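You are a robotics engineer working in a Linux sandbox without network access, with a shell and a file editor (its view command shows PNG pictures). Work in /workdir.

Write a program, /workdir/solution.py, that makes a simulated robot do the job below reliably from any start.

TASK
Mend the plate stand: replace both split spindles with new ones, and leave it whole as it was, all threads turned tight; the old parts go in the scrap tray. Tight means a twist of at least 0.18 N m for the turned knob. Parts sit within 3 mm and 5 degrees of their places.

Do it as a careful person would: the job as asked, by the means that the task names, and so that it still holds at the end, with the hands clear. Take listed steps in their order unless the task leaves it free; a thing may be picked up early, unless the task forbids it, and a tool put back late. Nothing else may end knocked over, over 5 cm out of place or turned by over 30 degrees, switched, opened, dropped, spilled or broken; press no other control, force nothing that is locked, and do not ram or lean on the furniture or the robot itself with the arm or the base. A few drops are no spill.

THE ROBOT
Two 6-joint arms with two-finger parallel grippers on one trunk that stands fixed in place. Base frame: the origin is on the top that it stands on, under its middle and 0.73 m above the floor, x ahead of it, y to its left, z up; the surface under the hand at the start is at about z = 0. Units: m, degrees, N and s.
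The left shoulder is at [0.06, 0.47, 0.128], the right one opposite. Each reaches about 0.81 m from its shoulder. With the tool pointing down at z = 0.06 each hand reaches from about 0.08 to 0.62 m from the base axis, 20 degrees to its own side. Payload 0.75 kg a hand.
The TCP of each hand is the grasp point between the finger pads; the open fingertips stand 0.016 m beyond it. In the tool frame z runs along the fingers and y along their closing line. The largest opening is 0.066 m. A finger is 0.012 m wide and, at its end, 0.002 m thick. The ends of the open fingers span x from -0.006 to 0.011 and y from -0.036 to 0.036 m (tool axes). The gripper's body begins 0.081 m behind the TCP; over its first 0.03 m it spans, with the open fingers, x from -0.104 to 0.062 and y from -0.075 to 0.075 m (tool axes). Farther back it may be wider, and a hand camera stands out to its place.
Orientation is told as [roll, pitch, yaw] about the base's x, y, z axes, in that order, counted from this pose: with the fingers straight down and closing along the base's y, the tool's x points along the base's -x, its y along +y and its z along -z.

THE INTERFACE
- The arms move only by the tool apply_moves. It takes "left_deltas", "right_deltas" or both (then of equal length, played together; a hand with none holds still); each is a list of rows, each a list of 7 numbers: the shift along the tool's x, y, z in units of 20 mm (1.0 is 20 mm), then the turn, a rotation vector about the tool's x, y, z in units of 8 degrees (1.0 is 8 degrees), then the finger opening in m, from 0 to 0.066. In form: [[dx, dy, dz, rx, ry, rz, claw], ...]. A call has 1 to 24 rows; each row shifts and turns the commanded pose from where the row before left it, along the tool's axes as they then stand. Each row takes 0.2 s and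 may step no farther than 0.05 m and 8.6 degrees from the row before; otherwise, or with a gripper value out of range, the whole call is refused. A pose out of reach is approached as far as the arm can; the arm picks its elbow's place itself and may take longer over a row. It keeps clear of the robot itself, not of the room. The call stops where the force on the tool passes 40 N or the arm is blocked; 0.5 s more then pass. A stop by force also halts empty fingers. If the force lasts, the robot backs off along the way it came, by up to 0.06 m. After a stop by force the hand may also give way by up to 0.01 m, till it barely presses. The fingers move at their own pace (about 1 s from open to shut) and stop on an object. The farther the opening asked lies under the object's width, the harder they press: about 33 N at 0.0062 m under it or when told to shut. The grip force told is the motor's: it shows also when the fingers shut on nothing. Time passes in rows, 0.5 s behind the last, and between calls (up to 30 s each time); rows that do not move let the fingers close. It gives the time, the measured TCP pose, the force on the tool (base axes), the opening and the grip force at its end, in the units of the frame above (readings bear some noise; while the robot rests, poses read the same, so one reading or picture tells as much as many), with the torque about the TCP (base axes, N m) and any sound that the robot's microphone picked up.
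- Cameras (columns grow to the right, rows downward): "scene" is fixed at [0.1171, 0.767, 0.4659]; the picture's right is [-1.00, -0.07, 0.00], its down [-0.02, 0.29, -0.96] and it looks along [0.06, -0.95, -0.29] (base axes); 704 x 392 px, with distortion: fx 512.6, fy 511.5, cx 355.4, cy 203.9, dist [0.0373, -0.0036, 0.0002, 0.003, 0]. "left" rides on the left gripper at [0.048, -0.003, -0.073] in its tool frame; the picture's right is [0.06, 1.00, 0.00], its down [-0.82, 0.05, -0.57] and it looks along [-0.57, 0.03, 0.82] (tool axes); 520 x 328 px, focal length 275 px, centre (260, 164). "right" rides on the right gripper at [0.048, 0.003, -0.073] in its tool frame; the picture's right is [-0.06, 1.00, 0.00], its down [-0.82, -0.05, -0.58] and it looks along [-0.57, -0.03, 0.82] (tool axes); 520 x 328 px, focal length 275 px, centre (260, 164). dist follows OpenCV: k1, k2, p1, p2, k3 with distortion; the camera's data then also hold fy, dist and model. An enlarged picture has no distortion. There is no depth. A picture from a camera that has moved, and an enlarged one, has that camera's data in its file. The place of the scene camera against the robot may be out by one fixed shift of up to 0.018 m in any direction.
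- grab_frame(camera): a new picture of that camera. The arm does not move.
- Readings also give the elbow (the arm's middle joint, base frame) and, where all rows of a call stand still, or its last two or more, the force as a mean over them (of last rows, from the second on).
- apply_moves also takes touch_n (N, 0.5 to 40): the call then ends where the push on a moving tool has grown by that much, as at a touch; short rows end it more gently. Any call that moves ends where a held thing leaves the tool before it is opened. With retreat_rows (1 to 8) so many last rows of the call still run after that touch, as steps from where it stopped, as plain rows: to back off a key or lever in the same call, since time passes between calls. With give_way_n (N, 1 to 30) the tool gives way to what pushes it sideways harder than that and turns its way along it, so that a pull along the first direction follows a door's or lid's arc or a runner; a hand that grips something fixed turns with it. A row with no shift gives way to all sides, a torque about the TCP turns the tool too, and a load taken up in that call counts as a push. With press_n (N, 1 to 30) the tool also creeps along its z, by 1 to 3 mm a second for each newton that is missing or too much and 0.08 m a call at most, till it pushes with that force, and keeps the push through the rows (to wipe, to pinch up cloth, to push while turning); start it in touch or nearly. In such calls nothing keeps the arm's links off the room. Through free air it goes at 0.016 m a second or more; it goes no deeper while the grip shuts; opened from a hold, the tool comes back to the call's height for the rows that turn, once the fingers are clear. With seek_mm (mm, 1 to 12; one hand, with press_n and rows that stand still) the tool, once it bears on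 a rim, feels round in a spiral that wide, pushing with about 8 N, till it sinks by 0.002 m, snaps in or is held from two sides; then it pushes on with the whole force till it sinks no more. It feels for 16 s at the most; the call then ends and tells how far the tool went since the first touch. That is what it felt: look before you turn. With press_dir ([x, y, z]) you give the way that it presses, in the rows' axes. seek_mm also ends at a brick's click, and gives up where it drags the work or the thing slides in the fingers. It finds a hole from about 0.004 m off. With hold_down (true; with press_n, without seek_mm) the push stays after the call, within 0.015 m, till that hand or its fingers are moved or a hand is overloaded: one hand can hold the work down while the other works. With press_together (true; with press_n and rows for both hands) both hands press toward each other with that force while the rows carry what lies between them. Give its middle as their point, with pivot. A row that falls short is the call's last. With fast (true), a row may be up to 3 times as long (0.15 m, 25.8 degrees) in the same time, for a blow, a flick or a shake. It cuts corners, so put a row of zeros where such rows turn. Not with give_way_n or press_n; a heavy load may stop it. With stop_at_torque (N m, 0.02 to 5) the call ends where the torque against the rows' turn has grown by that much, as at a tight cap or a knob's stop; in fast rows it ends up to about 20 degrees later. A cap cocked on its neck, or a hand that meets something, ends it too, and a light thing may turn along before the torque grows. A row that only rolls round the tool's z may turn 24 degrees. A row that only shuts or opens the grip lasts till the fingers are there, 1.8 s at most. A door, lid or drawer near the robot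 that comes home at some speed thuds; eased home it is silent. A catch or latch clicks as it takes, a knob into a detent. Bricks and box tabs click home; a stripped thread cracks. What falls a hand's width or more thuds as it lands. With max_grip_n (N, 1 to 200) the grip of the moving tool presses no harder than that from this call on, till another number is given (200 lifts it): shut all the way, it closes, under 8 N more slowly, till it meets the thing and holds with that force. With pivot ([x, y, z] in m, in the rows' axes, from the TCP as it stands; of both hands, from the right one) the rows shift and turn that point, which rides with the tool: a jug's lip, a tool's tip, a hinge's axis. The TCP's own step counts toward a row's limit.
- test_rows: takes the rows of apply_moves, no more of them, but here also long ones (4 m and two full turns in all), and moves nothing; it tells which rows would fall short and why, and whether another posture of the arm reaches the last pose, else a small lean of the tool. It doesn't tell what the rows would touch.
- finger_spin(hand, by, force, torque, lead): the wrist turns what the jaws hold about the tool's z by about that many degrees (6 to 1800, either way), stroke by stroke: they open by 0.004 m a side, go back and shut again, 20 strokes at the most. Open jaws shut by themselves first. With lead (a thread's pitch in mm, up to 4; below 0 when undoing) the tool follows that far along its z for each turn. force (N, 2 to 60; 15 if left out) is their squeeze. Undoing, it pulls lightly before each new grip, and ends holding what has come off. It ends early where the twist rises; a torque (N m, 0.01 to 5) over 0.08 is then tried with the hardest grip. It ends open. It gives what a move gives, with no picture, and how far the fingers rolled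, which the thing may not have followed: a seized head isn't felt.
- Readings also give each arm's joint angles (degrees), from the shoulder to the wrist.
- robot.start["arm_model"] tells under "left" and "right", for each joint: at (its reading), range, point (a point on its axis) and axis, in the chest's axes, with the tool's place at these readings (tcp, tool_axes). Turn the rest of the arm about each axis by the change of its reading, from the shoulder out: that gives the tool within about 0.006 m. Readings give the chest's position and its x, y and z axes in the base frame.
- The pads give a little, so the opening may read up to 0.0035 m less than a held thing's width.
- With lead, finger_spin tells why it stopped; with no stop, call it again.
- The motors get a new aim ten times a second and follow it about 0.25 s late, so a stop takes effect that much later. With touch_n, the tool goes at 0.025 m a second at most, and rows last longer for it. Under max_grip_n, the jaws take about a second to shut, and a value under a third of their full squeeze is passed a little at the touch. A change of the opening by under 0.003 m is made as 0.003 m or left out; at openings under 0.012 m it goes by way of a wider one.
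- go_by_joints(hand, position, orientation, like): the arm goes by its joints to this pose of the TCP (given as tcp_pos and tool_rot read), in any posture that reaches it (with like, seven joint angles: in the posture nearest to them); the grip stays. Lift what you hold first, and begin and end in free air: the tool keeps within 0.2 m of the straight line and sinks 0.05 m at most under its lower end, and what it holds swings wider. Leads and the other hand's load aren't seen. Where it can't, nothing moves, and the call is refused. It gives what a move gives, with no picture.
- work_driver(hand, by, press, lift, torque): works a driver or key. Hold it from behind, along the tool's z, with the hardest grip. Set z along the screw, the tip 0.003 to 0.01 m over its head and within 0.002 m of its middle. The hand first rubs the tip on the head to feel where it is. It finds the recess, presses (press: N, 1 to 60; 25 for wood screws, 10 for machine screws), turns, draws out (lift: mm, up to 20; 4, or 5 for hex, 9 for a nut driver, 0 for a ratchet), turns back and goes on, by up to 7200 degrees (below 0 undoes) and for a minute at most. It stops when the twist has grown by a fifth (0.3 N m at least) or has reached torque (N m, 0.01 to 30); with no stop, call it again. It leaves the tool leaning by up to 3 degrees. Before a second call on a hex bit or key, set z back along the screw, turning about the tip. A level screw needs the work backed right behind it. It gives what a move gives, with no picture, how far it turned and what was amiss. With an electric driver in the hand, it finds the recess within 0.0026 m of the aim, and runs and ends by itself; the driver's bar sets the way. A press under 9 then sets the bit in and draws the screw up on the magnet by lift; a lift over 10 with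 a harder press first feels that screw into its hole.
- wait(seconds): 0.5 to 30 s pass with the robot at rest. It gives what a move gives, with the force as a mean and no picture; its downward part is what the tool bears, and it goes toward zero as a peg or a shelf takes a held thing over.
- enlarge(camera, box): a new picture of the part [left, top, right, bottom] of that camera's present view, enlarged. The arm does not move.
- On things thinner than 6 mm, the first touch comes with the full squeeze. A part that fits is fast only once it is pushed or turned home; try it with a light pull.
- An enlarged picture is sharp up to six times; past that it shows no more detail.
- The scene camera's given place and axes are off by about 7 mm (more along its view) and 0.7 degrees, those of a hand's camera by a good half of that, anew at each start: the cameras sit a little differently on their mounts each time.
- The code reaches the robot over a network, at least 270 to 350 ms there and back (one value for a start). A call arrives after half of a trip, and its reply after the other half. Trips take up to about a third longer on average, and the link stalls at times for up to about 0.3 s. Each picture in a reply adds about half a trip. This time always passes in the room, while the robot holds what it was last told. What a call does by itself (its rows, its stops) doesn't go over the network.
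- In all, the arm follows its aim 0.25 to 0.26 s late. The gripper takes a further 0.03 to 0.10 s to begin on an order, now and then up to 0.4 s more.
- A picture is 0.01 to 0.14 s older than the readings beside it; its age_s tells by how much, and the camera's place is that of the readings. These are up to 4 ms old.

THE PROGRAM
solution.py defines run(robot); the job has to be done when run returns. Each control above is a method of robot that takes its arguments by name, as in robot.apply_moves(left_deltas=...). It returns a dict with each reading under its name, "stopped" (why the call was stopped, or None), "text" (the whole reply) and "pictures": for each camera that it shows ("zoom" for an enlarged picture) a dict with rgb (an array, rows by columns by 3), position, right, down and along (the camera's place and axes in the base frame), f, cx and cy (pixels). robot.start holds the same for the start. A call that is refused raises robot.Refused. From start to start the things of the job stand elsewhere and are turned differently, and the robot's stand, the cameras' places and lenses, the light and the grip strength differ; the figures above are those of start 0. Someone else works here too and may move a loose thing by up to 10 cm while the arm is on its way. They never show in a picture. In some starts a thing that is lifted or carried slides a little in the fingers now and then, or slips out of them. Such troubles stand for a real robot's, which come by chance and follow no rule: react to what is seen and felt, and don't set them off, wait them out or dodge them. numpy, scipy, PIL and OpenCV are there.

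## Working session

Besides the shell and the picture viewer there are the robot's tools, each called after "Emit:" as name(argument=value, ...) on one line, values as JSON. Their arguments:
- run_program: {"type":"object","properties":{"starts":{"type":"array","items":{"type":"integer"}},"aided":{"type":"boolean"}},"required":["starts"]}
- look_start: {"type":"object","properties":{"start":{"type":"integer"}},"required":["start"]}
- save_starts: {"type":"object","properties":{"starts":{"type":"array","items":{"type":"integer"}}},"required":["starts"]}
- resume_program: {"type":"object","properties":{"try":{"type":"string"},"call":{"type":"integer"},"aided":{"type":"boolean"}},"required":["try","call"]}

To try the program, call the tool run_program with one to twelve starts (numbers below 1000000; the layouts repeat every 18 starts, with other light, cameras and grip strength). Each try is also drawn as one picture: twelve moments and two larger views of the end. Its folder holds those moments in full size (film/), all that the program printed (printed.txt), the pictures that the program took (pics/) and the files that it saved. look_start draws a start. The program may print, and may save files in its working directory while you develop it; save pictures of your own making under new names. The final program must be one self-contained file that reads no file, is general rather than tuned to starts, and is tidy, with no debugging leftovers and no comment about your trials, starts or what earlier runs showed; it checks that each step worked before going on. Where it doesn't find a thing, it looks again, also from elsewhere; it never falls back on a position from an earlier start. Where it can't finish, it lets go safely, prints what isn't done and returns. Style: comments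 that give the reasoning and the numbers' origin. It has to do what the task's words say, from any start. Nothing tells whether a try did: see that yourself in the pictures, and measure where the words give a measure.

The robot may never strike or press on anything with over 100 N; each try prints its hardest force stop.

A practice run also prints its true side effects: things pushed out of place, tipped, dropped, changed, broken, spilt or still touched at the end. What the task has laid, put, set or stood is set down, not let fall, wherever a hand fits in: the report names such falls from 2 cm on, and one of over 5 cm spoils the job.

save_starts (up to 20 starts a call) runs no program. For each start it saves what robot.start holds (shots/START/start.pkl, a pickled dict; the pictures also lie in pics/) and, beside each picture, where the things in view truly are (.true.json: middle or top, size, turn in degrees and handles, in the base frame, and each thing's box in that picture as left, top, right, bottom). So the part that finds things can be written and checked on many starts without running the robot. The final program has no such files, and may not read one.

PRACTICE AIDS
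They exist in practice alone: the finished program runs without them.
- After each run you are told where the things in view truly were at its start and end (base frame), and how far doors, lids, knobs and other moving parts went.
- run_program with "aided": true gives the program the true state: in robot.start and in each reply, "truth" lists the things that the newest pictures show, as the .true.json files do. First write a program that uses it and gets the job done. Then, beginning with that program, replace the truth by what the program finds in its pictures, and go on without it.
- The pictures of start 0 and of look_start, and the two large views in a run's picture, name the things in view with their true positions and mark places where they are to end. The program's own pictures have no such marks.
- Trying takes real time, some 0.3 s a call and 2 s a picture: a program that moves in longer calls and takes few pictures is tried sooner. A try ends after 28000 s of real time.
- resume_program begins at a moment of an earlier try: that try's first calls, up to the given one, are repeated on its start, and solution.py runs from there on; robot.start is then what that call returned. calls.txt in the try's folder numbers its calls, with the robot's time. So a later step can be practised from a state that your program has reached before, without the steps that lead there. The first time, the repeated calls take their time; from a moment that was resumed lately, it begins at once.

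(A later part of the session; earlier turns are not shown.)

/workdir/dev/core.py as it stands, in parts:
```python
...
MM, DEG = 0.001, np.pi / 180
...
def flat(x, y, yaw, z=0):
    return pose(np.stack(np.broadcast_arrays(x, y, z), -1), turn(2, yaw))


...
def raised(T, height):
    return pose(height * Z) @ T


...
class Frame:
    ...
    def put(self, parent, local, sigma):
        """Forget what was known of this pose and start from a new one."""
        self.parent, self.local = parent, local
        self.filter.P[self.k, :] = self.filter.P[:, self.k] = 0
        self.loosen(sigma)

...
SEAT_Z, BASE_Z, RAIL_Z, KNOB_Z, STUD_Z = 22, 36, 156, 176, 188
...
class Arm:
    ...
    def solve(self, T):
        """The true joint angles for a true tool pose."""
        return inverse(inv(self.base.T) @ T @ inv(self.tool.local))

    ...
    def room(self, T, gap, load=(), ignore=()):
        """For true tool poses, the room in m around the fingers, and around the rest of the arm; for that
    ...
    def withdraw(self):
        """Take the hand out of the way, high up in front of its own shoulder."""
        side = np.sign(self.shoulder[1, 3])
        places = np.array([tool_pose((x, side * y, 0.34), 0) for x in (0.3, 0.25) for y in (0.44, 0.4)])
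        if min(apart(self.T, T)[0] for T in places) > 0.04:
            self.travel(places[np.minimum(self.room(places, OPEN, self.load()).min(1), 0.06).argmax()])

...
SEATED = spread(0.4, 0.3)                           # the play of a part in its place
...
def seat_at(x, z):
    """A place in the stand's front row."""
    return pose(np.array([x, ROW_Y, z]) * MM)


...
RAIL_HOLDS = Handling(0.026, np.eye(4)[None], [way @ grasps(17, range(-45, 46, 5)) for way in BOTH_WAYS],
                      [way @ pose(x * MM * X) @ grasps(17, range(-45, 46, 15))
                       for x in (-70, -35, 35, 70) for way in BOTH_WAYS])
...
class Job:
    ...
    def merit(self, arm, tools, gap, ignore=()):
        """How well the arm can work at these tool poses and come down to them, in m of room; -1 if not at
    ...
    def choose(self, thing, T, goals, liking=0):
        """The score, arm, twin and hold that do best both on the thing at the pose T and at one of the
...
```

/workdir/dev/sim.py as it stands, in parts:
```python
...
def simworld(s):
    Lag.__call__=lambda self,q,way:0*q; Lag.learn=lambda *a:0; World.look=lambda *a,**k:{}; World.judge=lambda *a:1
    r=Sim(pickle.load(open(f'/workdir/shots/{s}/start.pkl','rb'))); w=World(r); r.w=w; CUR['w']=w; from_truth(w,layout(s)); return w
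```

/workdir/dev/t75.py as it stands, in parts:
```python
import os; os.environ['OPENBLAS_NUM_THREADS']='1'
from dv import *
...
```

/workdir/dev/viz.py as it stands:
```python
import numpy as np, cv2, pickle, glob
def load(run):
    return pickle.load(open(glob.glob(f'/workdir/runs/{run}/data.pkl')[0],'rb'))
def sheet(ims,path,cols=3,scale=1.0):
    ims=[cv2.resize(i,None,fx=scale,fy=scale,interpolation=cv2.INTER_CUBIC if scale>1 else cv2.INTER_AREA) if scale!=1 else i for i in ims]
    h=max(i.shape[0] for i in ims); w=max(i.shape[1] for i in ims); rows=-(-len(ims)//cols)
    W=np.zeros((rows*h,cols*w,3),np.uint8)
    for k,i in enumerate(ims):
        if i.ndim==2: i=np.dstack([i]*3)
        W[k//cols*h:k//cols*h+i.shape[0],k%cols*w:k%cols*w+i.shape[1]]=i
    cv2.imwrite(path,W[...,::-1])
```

```bash
cd /workdir/dev; cat t61.py; tail -62 ../runs/055_start700/calls.txt | awk '{printf "%s:%s:%s ", $1,$2,substr($4,1,1)}'; echo; ls ../runs/055_start700/pics | grep png | tail -40 | tr '\n' ' '; tail -22 ../runs/055_start701/calls.txt | awk '{printf "%s:%s:%s ", $1,$2,substr($4,1,1)}'
```

```text
"""parts that have been moved by up to 10 cm: does the planner get them?"""
from sim import *
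import sys,copy
builtins.LOG=lambda *a:None
def clone(w,j):
    st=w.robot.start; w.robot.start=None; w2,j2=pickle.loads(pickle.dumps((w,j))); w.robot.start=st; CUR['w']=w2; return w2,j2
rng=np.random.default_rng(int(sys.argv[1])); what=sys.argv[2]
for s in map(int,sys.argv[3:]):
    w=simworld(s); j=Job(w); t0=time.time(); w.floor=0; w.anchored={a.camera for a in w.arms}
    for t in w.loose: t.lost=None
    w.overviews=9; j.holes=[0,2]
    j.unscrew(0); j.unscrew(1); j.put_aside(w.rail)
    print('layout',s,[np.round(t.middle[:2]*1000) for t in(*w.knobs,w.rail)],flush=True)
    for trial in range(6):
        w2,j2=clone(w,j); end=trial%2
        t=w2.rail if what=='rail' else w2.knobs[end]
        if what!='rail': w2.rail.put(w2.stand,seat_at(0,RAIL_Z),SEATED)
        while True:
            a,r=rng.uniform(0,7),rng.uniform(.06,.1); p=t.p[:2]+r*np.array([np.cos(a),np.sin(a)])
            T=flat(*p,rng.uniform(0,7))@t.rests[-1 if what=='lying' else 0] if what!='rail' else flat(*p,yaw_of(t.T)+rng.uniform(-.5,.5))
            if j2.elbow_room(t,T[None])[0]>.01 and p[0]>0: break
        t.put(None,T,SEATED); n=[0]; sd=j2.set_down
        def set_down(*a): n[0]+=1; sd(*a)
        j2.set_down=set_down; t0=time.time()
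        try:
            goals=(w2.stand.T@seat_at(0,RAIL_Z))[None] if what=='rail' else spins(w2.stand.T@seat_at(POST_X[end],KNOB_Z))
            arm=j2.fetch(t,goals); res=f'ok{n[0]} {arm.name[0]}'+(f' {angle(t.local[:3,2],-Z)/DEG:.0f} {np.linalg.norm(t.local[:2,3])*1000:.0f}')
        except Trouble as e: res=f'FAIL {e} room {j2.elbow_room(t,T[None])[0]*1000:.0f}'
        print('   ',np.round(p*1000),res,'%.0fs'%(time.time()-t0),end=';',flush=True)
    print()
737:1384.6:a 738:1386.5:a 739:1388.4:a 740:1393.5:a 741:1394.6:a 742:1395.6:a 743:1395.9:g 744:1397.5:a 745:1398.5:a 746:1398.8:g 747:1400.9:a 748:1402.6:a 749:1404.7:a 750:1410.9:a 751:1416.8:a 752:1420.5:a 753:1421.5:a 754:1421.8:g 755:1423.5:a 756:1425.0:a 757:1430.8:a 758:1431.9:a 759:1432.9:a 760:1433.2:g 761:1434.1:g 762:1435.5:a 763:1436.5:a 764:1437.6:a 765:1438.6:a 766:1439.7:a 767:1441.3:a 768:1442.4:a 769:1443.5:a 770:1444.5:a 771:1444.8:g 772:1445.5:g 773:1446.9:a 774:1448.0:a 775:1449.0:a 776:1450.1:a 777:1451.2:a 778:1452.2:a 779:1453.3:a 780:1454.3:a 781:1456.6:a 782:1458.9:a 783:1460.2:a 784:1461.3:a 785:1462.5:a 786:1467.7:a 787:1473.8:a 788:1477.5:a 789:1478.6:a 790:1479.6:a 791:1480.0:g 792:1484.3:a 793:1485.5:a 794:1487.3:a 795:1489.0:a 796:1490.0:a 797:1490.4:g 798:1495.3:a 
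632_right.png 635_left.png 636_right.png 639_left.png 640_right.png 649_left.png 650_right.png 653_left.png 654_right.png 657_left.png 658_right.png 669_left.png 672_left.png 679_left.png 684_left.png 687_left.png 697_left.png 705_right.png 706_left.png 713_right.png 714_left.png 719_left.png 726_left.png 733_left.png 741_left.png 748_left.png 754_left.png 761_left.png 767_left.png 775_left.png 792_left.png 800_right.png 803_right.png 811_right.png 818_left.png 819_right.png 829_left.png 830_right.png 849_right.png 855_right.png 391:759.5:a 392:760.6:a 393:760.9:g 394:763.2:g 395:771.8:a 396:776.6:a 397:777.6:a 398:777.9:g 399:779.1:g 400:781.2:a 401:782.2:a 402:782.5:g 403:783.7:g 404:787.0:a 405:788.7:a 406:794.1:a 407:800.0:a 408:801.2:a 409:832.6:a 410:833.9:a 411:865.3:a 412:896.7:a 
```

```bash
cd /workdir/dev; cat ps.py; cat t14.py
```

```text
import sys,glob,cv2,os
sys.path.insert(0,'/workdir/dev')
from viz import sheet
run,cols,sc=sys.argv[1],int(sys.argv[2]),float(sys.argv[3]); a,b=map(int,sys.argv[4].split('-'))
fs=[f for f in sorted(glob.glob(f'/workdir/runs/{run}/pics/*.png'),key=lambda f:int(os.path.basename(f).split('_')[0])) if a<=int(os.path.basename(f).split('_')[0])<=b]
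ims=[]
for f in fs:
    im=cv2.resize(cv2.imread(f)[...,::-1].copy(),(520,328)); cv2.putText(im,os.path.basename(f)[:-4],(5,25),0,.9,(255,255,0),2); ims.append(im)
sheet(ims,'/workdir/pics/s.jpg',cols,sc)
from sim import *
import sys,resource
builtins.LOG=lambda *a:print('  ',np.array(a[1:])*[1000,1000,1,1000,1000]) if a[0] in('slide',) else print('\n   ',*a) if a[0] in('TROUBLE',) else print('v%.1f/%.1f'%(a[2],a[4]),end=' ') if a[0]=='vantage' else None
for s in map(int,sys.argv[1:]):
    w=simworld(s); j=Job(w); t0=time.time(); print('layout',s); w.floor=0
    for t in w.loose: t.lost=None
    ap=j.approach
    def approach(arm,thing,g,gap):
        T=thing.T@g; print(f' {thing.name[:5]} {arm.name[0]} {angle(T[:3,2],-Z)/DEG:.0f} m{j.merit(arm,T[None],gap,[thing])[0]*1000:.0f}',end=';'); ap(arm,thing,g,gap)
    j.approach=approach; j.tray_cover=lambda:1
    w.overviews=9; j.holes=[0,2]
    for _,f,*a in j.steps():
        if f.__name__ in('check_found','find_split') or f.__name__=='insert' and not w.block.placed: continue
        try: j.persist(f,*a)
        except Trouble as e: print('\n   GAVE UP',f.__name__,e); break
    print('\n   calls',w.robot.n,'cpu %.0f'%(time.time()-t0),'rss',resource.getrusage(0).ru_maxrss//1000)
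```

```bash
cd /workdir/dev; python3 ps.py 055_start700 3 0.9 790-860; cat sim.py
```

```text
"""kinematic stand-in for the robot: checks planning and code paths only"""
from dv import *
class Sim:
    class Refused(Exception): pass
    def __init__(s,st):
        s.start=st; s.n=0; s.T={}; s.gap={}; s.w=None; s.strokes=0; s.tw=0; s.truth=None
        for h in('left','right'):
            s.T[h]=pose(st[h+'_tcp_pos'],Rotation.from_euler('xyz',st[h+'_tool_rot'],degrees=True).as_matrix()@DOWN); s.gap[h]=.066
    def apply_moves(s,**k):
        s.n+=1; stop=None; h='left' if 'left_deltas' in k else 'right'; a=s.w.arms[h=='right']
        for r in k[h+'_deltas']:
            r=np.array(r); assert np.linalg.norm(r[:3])*.02<=.05 and(np.linalg.norm(r[3:6])*8<=8.6 or(not r[:5].any() and abs(r[5])<=3)),r
            s.T[h]=s.T[h]@pose(r[:3]*.02,rot(r[3:6]*8*DEG)); s.gap[h]=r[6]
        if s.gap[h]<.005:
            p=apply(s.T[h],[0,0,.004])[None]; t=min(s.w.known,key=lambda t:t.distance(p)[0])
            s.gap[h]={'knob':.0275,'top rail':.025,'plate stand':.023}.get(t.name,.012)
        if 'stop_at_torque' in k:
            s.strokes+=1; s.tw=0
            if s.strokes%9==0: stop='torque'
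        else: s.tw=(s.tw+.03*(len(k[h+'_deltas'])==1))*(s.gap[h]<.03)
        out=dict(stopped=stop,text='')
        for h in s.T:
            out.update({h+'_tcp_pos':s.T[h][:3,3],h+'_tool_rot':Rotation.from_matrix(s.T[h][:3,:3]@DOWN).as_euler('xyz',degrees=True),h+'_finger_gap':s.gap[h],h+'_grip_force':30,h+'_ft_force':np.zeros(3),h+'_ft_torque':np.array([0,0,s.tw])})
        return out
def layout(s):
    truth=[]
    for s2 in(s,s+18):
        for c in('scene','left','right'): truth+=json.load(open(f'/workdir/shots/{s2}/pics/000_{c}.true.json'))['things']
    if os.path.exists('/workdir/dev/layouts.json'): truth+=json.load(open('/workdir/dev/layouts.json')).get(str(s),[])
    return truth
def simworld(s):
    Lag.__call__=lambda self,q,way:0*q; Lag.learn=lambda *a:0; World.look=lambda *a,**k:{}; World.judge=lambda *a:1
    r=Sim(pickle.load(open(f'/workdir/shots/{s}/start.pkl','rb'))); w=World(r); r.w=w; CUR['w']=w; from_truth(w,layout(s)); return w
```

View /workdir/pics/s.jpg

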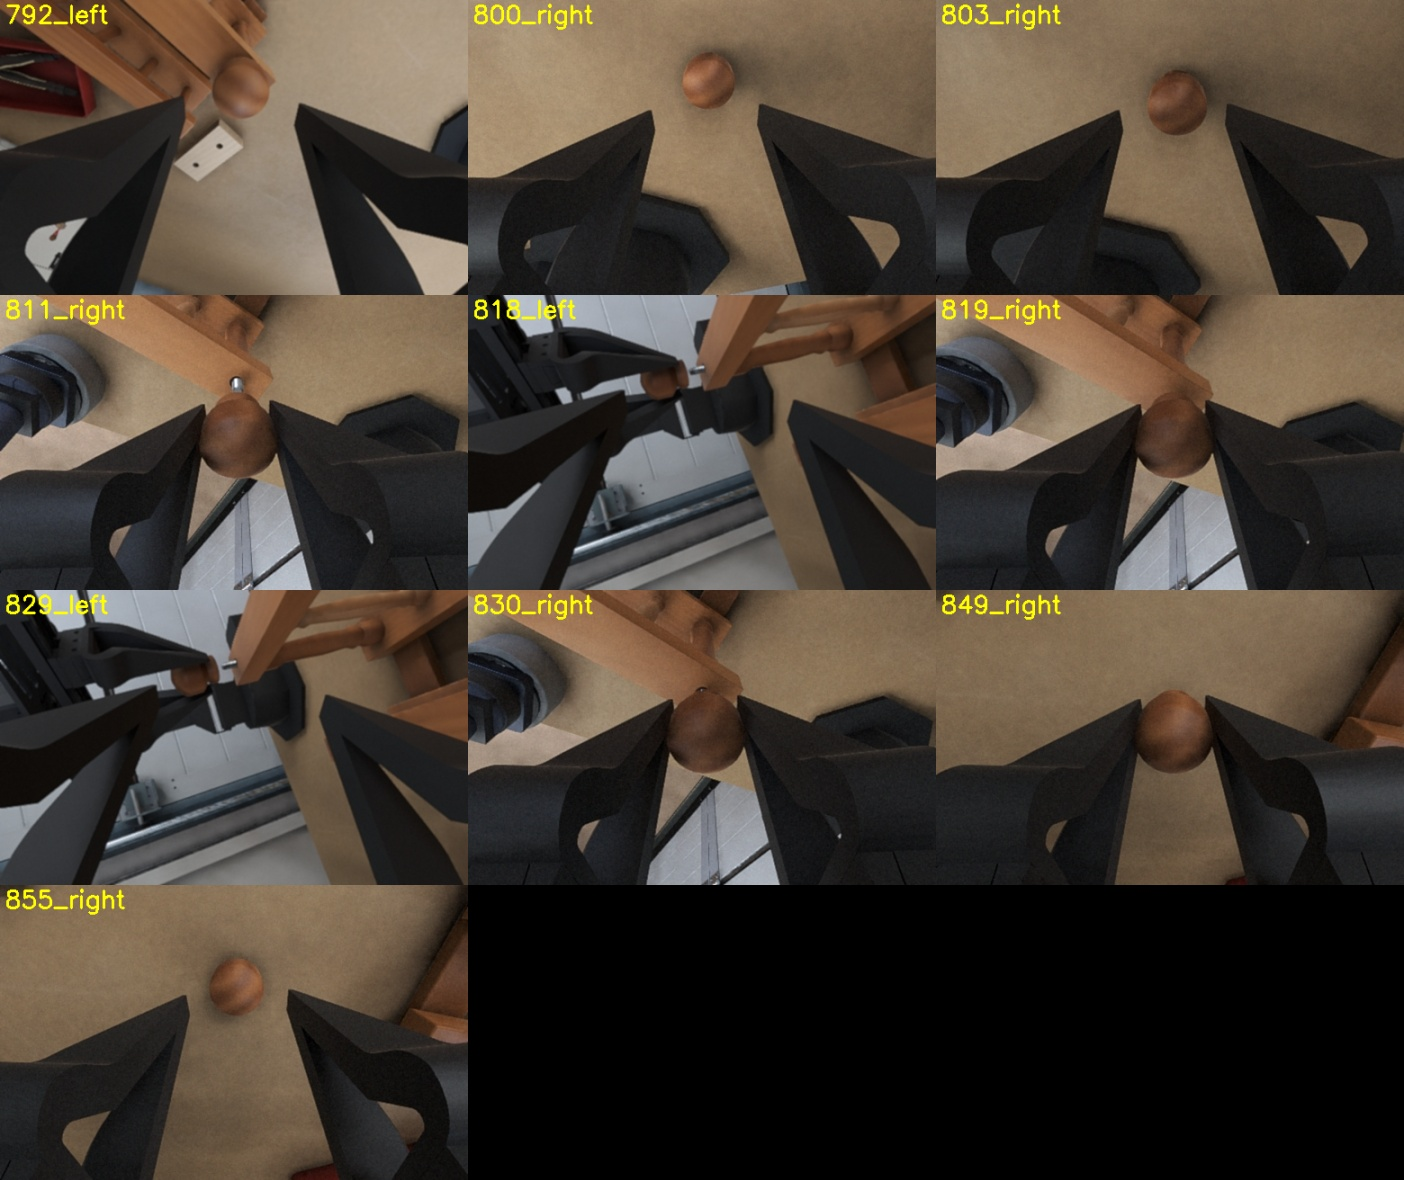

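```bash
cd /workdir/dev; cat > t76.py <<'E'
import os; os.environ['OPENBLAS_NUM_THREADS']='1'
from sim import *
builtins.LOG=lambda *a:None
w=simworld(17); j=Job(w); w.floor=0; w.anchored={a.camera for a in w.arms}
for t in w.loose: t.lost=None
for a in w.arms: a.withdraw()
def setup(dx=0,dy=0):
    w.stand.put(None,flat(.217+dx,-.073+dy,-87*DEG),SEATED); w.rail.put(None,flat(.285+dx,-.359+dy,-88*DEG),SEATED)
    w.knobs[0].put(None,flat(.244+dx,.185+dy,0),SEATED); w.knobs[1].put(None,flat(.34+dx,-.376+dy,0),SEATED)
for dx,dy in((0,0),(-.006,0),(0,.006),(-.006,.006),(-.012,.006),(.006,0)):
    setup(dx,dy); G=(w.stand.T@seat_at(0,RAIL_Z))[None]
    for a in w.arms:
        h=RAIL_HOLDS; here=j.merit(a,w.rail.T@h.holds,h.gap,[w.rail]); there=j.merit(a,G@h.holds,h.gap,[w.rail])
        print(dx,dy,a.name,'here',(here>-1).sum(),'there',(there>-1).sum(),'both',np.flatnonzero((here>-1)&(there>-1)))
    print(j.choose(w.rail,w.rail.T,G)[0])
setup(); a=w.arms[1]; T=G@h.holds[:38]; print(np.c_[a.solve(T)/DEG,a.room(T,h.gap,ignore=[w.rail])*1000])
T=w.rail.T@h.holds[:38]; print(np.c_[a.solve(T)/DEG,a.room(T,h.gap,ignore=[w.rail])*1000,a.room(raised(T,.06),h.gap,ignore=[w.rail])*1000])
E
python3 t76.py; python3 ps.py 055_start701 4 0.75 270-300
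```

```text
0 0 left here 0 there 10 both []
0 0 right here 17 there 55 both [ 8 29 46 47 48 49 50 62 63 64 67 68 69 82 83 84 85]
0.013236986882520103
-0.006 0 left here 0 there 5 both []
-0.006 0 right here 16 there 47 both [ 8 47 48 49 50 62 63 64 67 68 69 82 83 84]
0.012948229259536894
0 0.006 left here 0 there 13 both []
0 0.006 right here 17 there 55 both [46 47 48 49 50 62 63 64 66 67 68 69 82 83 84 85]
-0.08335750600063584
-0.006 0.006 left here 0 there 5 both []
-0.006 0.006 right here 17 there 49 both [47 48 49 50 62 63 64 66 67 68 69 82 83 84]
-0.08335750600064232
-0.012 0.006 left here 0 there 3 both []
-0.012 0.006 right here 17 there 40 both [47 48 49 50 62 63 64 66 67 68 69 82 83 84]
-0.08335750600064915
0.006 0 left here 0 there 16 both []
0.006 0 right here 21 there 57 both [ 8  9 10 27 28 29 46 47 48 49 50 62 63 64 67 68 69 82 83 84 85]
0.014780050475833535
[[ 63.33 -10.47 123.84  40.81  32.39 121.96  11.25  -6.39]
 [ 64.59  -9.28 120.13  30.72  36.78 132.04  11.82  -3.43]
 [ 65.84  -7.73 116.29  23.09  41.89 139.59  12.47   4.02]
 [ 67.06  -5.86 112.32  17.28  47.42 145.27  12.91  13.31]
 [ 68.24  -3.71 108.26  12.77  53.19 149.58  13.33  23.26]
 [ 69.37  -1.3  104.11   9.19  59.08 152.9   13.79  33.41]
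 [ 70.44   1.32  99.88   6.29  65.03 155.47  14.3   43.54]
 [ 71.45   4.13  95.59   3.87  71.01 157.48  14.87  40.44]
 [ 72.38   7.1   91.24   1.81  76.98 159.05  15.05  32.94]
 [ 73.25  10.23  86.83   0.    82.94 160.25  14.97  25.99]
 [ 74.05  13.48  82.38  -1.62  88.87 161.15  14.92  19.58]
 [ 74.79  16.85  77.88  -3.12  94.77 161.79  14.91  13.68]
 [ 75.46  20.32  73.35  -4.55 100.63 162.18  14.94   8.29]
 [ 76.08  23.88  68.77  -5.96 106.46 162.35  15.     3.39]
 [ 76.63  27.52  64.16  -7.39 112.26 162.28  -1.07  -1.07]
 [ 77.14  31.24  59.5   -8.91 118.02 161.96  -5.08  -5.08]
 [ 77.59  35.02  54.8  -10.56 123.75 161.36  -8.69  -8.69]
 [ 77.99  38.87  50.04 -12.45 129.43 160.41 -51.48 -51.48]
 [ 78.35  42.79  45.23 -14.68 135.08 159.02 -96.67 -96.67]
 [ 78.42  43.69  44.12 -14.66 135.3  -20.95 -98.4  -98.4 ]
 [ 78.07  39.75  48.96 -12.42 129.65 -19.54 -53.21 -53.21]
 [ 77.68  35.89  53.73 -10.53 123.97 -18.57  -9.45  -9.45]
 [ 77.24  32.09  58.44  -8.87 118.24 -17.95  -5.93  -5.93]
 [ 76.75  28.35  63.11  -7.35 112.49 -17.62  -2.01  -2.01]
 [ 76.21  24.7   67.73  -5.92 106.7  -17.54  13.36   2.34]
 [ 75.61  21.12  72.32  -4.52 100.88 -17.69  13.86   7.14]
 [ 74.95  17.63  76.86  -3.1   95.02 -18.07  14.41  12.42]
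 [ 74.23  14.23  81.37  -1.61  89.13 -18.68  14.62  18.2 ]
 [ 73.44  10.95  85.83   0.    83.22 -19.56  14.53  24.5 ]
 [ 72.58   7.8   90.25   1.79  77.27 -20.74  14.49  31.32]
 [ 71.66   4.79  94.61   3.82  71.32 -22.27  14.47  38.7 ]
 [ 70.67   1.94  98.92   6.21  65.35 -24.23  14.5   46.61]
 [ 69.62  -0.73 103.16   9.07  59.41 -26.75  14.56  50.21]
 [ 68.5   -3.18 107.33  12.59  53.53 -30.    14.54  41.99]
 [ 67.33  -5.4  111.41  17.01  47.77 -34.21  13.77  33.88]
 [ 66.12  -7.34 115.4   22.7   42.24 -39.76  13.05  26.06]
 [ 64.87  -8.96 119.27  30.15  37.11 -47.13  12.38  18.78]
 [ 63.61 -10.24 123.01  40.01  32.67 -56.96  11.78  12.6 ]]
[[  -8.32    5.22  145.78   56.89   56.15   35.05   -1.38   11.26   35.35   36.13]
 [  -5.16    2.23  145.78   53.39   52.61   41.42   -1.64   22.97   35.     44.02]
 [  -1.71   -0.35  145.59   49.     49.32   48.61   -1.87   34.47   34.74   50.09]
 [   2.     -2.46  145.19   43.64   46.43   56.69   -2.05   45.66   34.58   57.23]
 [   5.9    -4.06  144.6    37.29   44.11   65.64   -1.93   52.64   34.5    65.39]
 [   9.93   -5.13  143.83   30.08   42.52   75.31   -1.39   54.85   34.53   66.55]
 [  14.02   -5.66  142.88   22.32   41.8    85.41   -0.56   57.34   34.52   65.34]
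 [  18.07   -5.67  141.78   14.44   42.01   95.48    0.47   60.05   34.19   64.57]
 [  22.04   -5.18  140.54    6.88   43.14  105.08    1.59   57.56   33.96   64.95]
 [  25.84   -4.23  139.17    0.     45.06  113.84    1.43   50.64   33.83   66.56]
 [  29.44   -2.86  137.69   -6.01   47.63  121.58    0.46   44.14   33.8    66.56]
 [  32.79   -1.12  136.12  -11.12   50.69  128.27   -0.46   38.1    33.87   64.18]
 [  35.88    0.94  134.47  -15.39   54.08  133.98   -1.62   32.58   34.05   59.93]
 [  38.71    3.27  132.76  -18.93   57.7   138.81   -2.96   27.6    34.33   56.03]
 [  41.26    5.83  131.    -21.87   61.44  142.91   -4.39   23.17   34.61   52.43]
 [  43.55    8.57  129.21  -24.33   65.26  146.37   -5.98   19.28   34.43   49.07]
 [  45.58   11.46  127.4   -26.41   69.1   149.33   -7.72   15.88   34.33   43.41]
 [  47.39   14.46  125.58  -28.18   72.94  151.85   -9.58   12.61   34.32   35.31]
 [  48.97   17.55  123.77  -29.72   76.76  154.01  -11.56    0.81   34.39   28.48]
 [  49.29   18.26  123.36  -29.54   76.6   -25.65  -11.84  -18.17   35.78  -22.61]
 [  47.76   15.15  125.17  -28.     72.81  -27.79  -10.87  -13.74   35.46   -8.75]
 [  46.01   12.13  126.99  -26.22   69.    -30.28   -8.86  -19.49   35.21   -0.25]
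 [  44.03    9.21  128.8   -24.15   65.18  -33.2    -6.98  -14.67   35.04    6.41]
 [  41.8     6.43  130.6   -21.71   61.39  -36.62   -5.24   -6.48   34.95   16.12]
 [  39.31    3.83  132.37  -18.78   57.67  -40.66   -3.65    4.41   34.95   27.14]
 [  36.55    1.45  134.09  -15.26   54.09  -45.43   -2.22   17.25   35.02   38.71]
 [  33.51   -0.68  135.75  -11.03   50.71  -51.06   -1.37   28.58   34.72   50.31]
 [  30.22   -2.49  137.34   -5.96   47.68  -57.67   -0.48   32.67   34.5    58.76]
 [  26.67   -3.95  138.84    0.     45.11  -65.33    0.48   35.72   34.36   65.49]
 [  22.91   -5.01  140.24    6.83   43.18  -74.01    1.5    39.63   34.31   65.24]
 [  18.98   -5.61  141.51   14.36   42.05  -83.53    1.12   44.43   34.35   64.54]
 [  14.94   -5.71  142.65   22.23   41.82  -93.56    0.04   50.09   34.47   65.09]
 [  10.85   -5.3   143.63   30.     42.53 -103.63   -0.92   55.71   34.59   66.44]
 [   6.81   -4.35  144.44   37.23   44.12 -113.31   -1.65   53.63   34.24   66.55]
 [   2.87   -2.86  145.07   43.62   46.45 -122.28   -2.06   51.39   33.99   66.56]
 [  -0.89   -0.87  145.52   49.02   49.35 -130.39   -2.06   46.61   33.84   66.27]
 [  -4.41    1.61  145.76   53.45   52.67 -137.62   -1.9    39.01   33.79   52.12]
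 [  -7.64    4.51  145.8    56.98   56.25 -144.03   -1.69   31.16   33.85   38.96]]
```

View /workdir/pics/s.jpg

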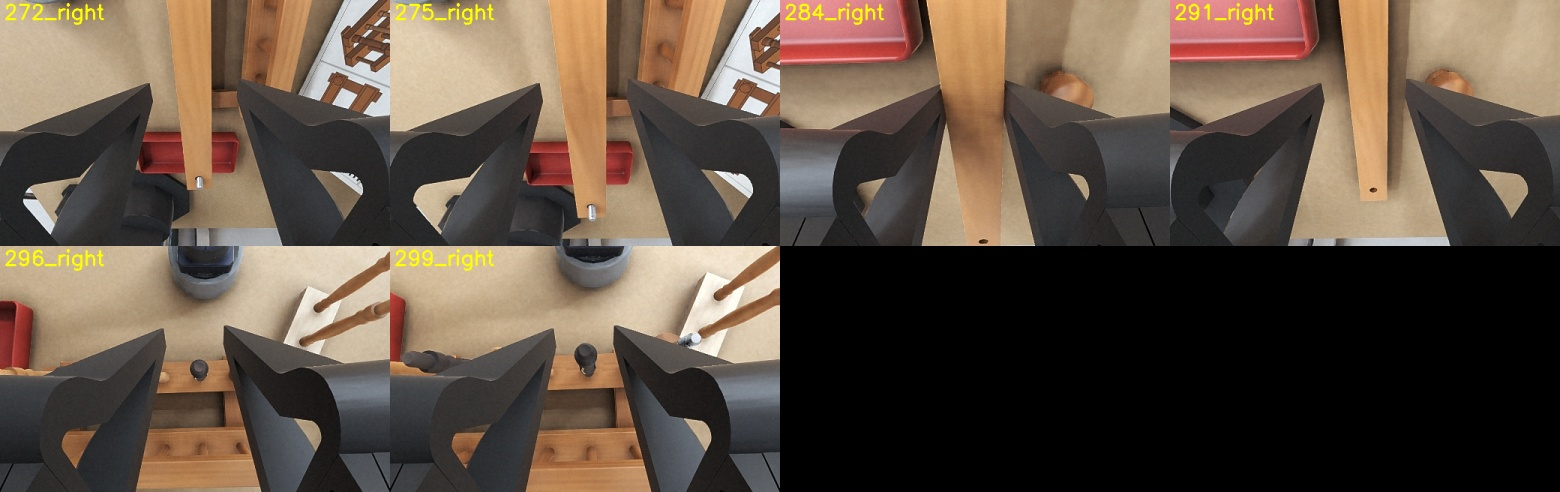

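```bash
cd /workdir; ls; ls dev; ls dev/src; wc -l dev/src/*; ls -d */ | head -80
```

```text
dev
pics
runs
shots
solution.py
start0
__pycache__
aided.py
build.py
core.py
dv.py
dv_old.py
ed.py
ex.py
final.py
harness_050.py
held.py
lands.py
layouts.json
live.py
models.py
ov.py
plain.py
ps.py
replay.py
shipped_055.py
sim.py
src
src_v1
src_v2
src_v3
src_v4
t1.py
t10.py
t11.py
t12.py
t13.py
t14.py
t15.py
t16.py
t17.py
t18.py
t19.py
t2.py
t20.py
t21.py
t22.py
t23.py
t24.py
t25.py
t26.py
t27.py
t28.py
t29.py
t3.py
t30.py
t31.py
t32.py
t33.py
t34.py
t35.py
t36.py
t37.py
t38.py
t39.py
t4.py
t40.py
t41.py
t42.py
t43.py
t5.py
t50.py
t51.py
t52.py
t53.py
t54.py
t55.py
t56.py
t57.py
t58.py
t6.py
t60.py
t61.py
t62.py
t7.py
t70.py
t71.py
t72.py
t73.py
t74.py
t75.py
t76.py
t8.py
t9.py
track.py
vis.py
viz.py
_head.txt
a_geometry.py
b_filter.py
c_shapes.py
d_vision.py
e_arm.py
f_world.py
g_job.py
     7 dev/src/_head.txt
   164 dev/src/a_geometry.py
   123 dev/src/b_filter.py
   164 dev/src/c_shapes.py
   332 dev/src/d_vision.py
   300 dev/src/e_arm.py
   348 dev/src/f_world.py
   652 dev/src/g_job.py
  2090 total
dev/
pics/
runs/
shots/
start0/
```

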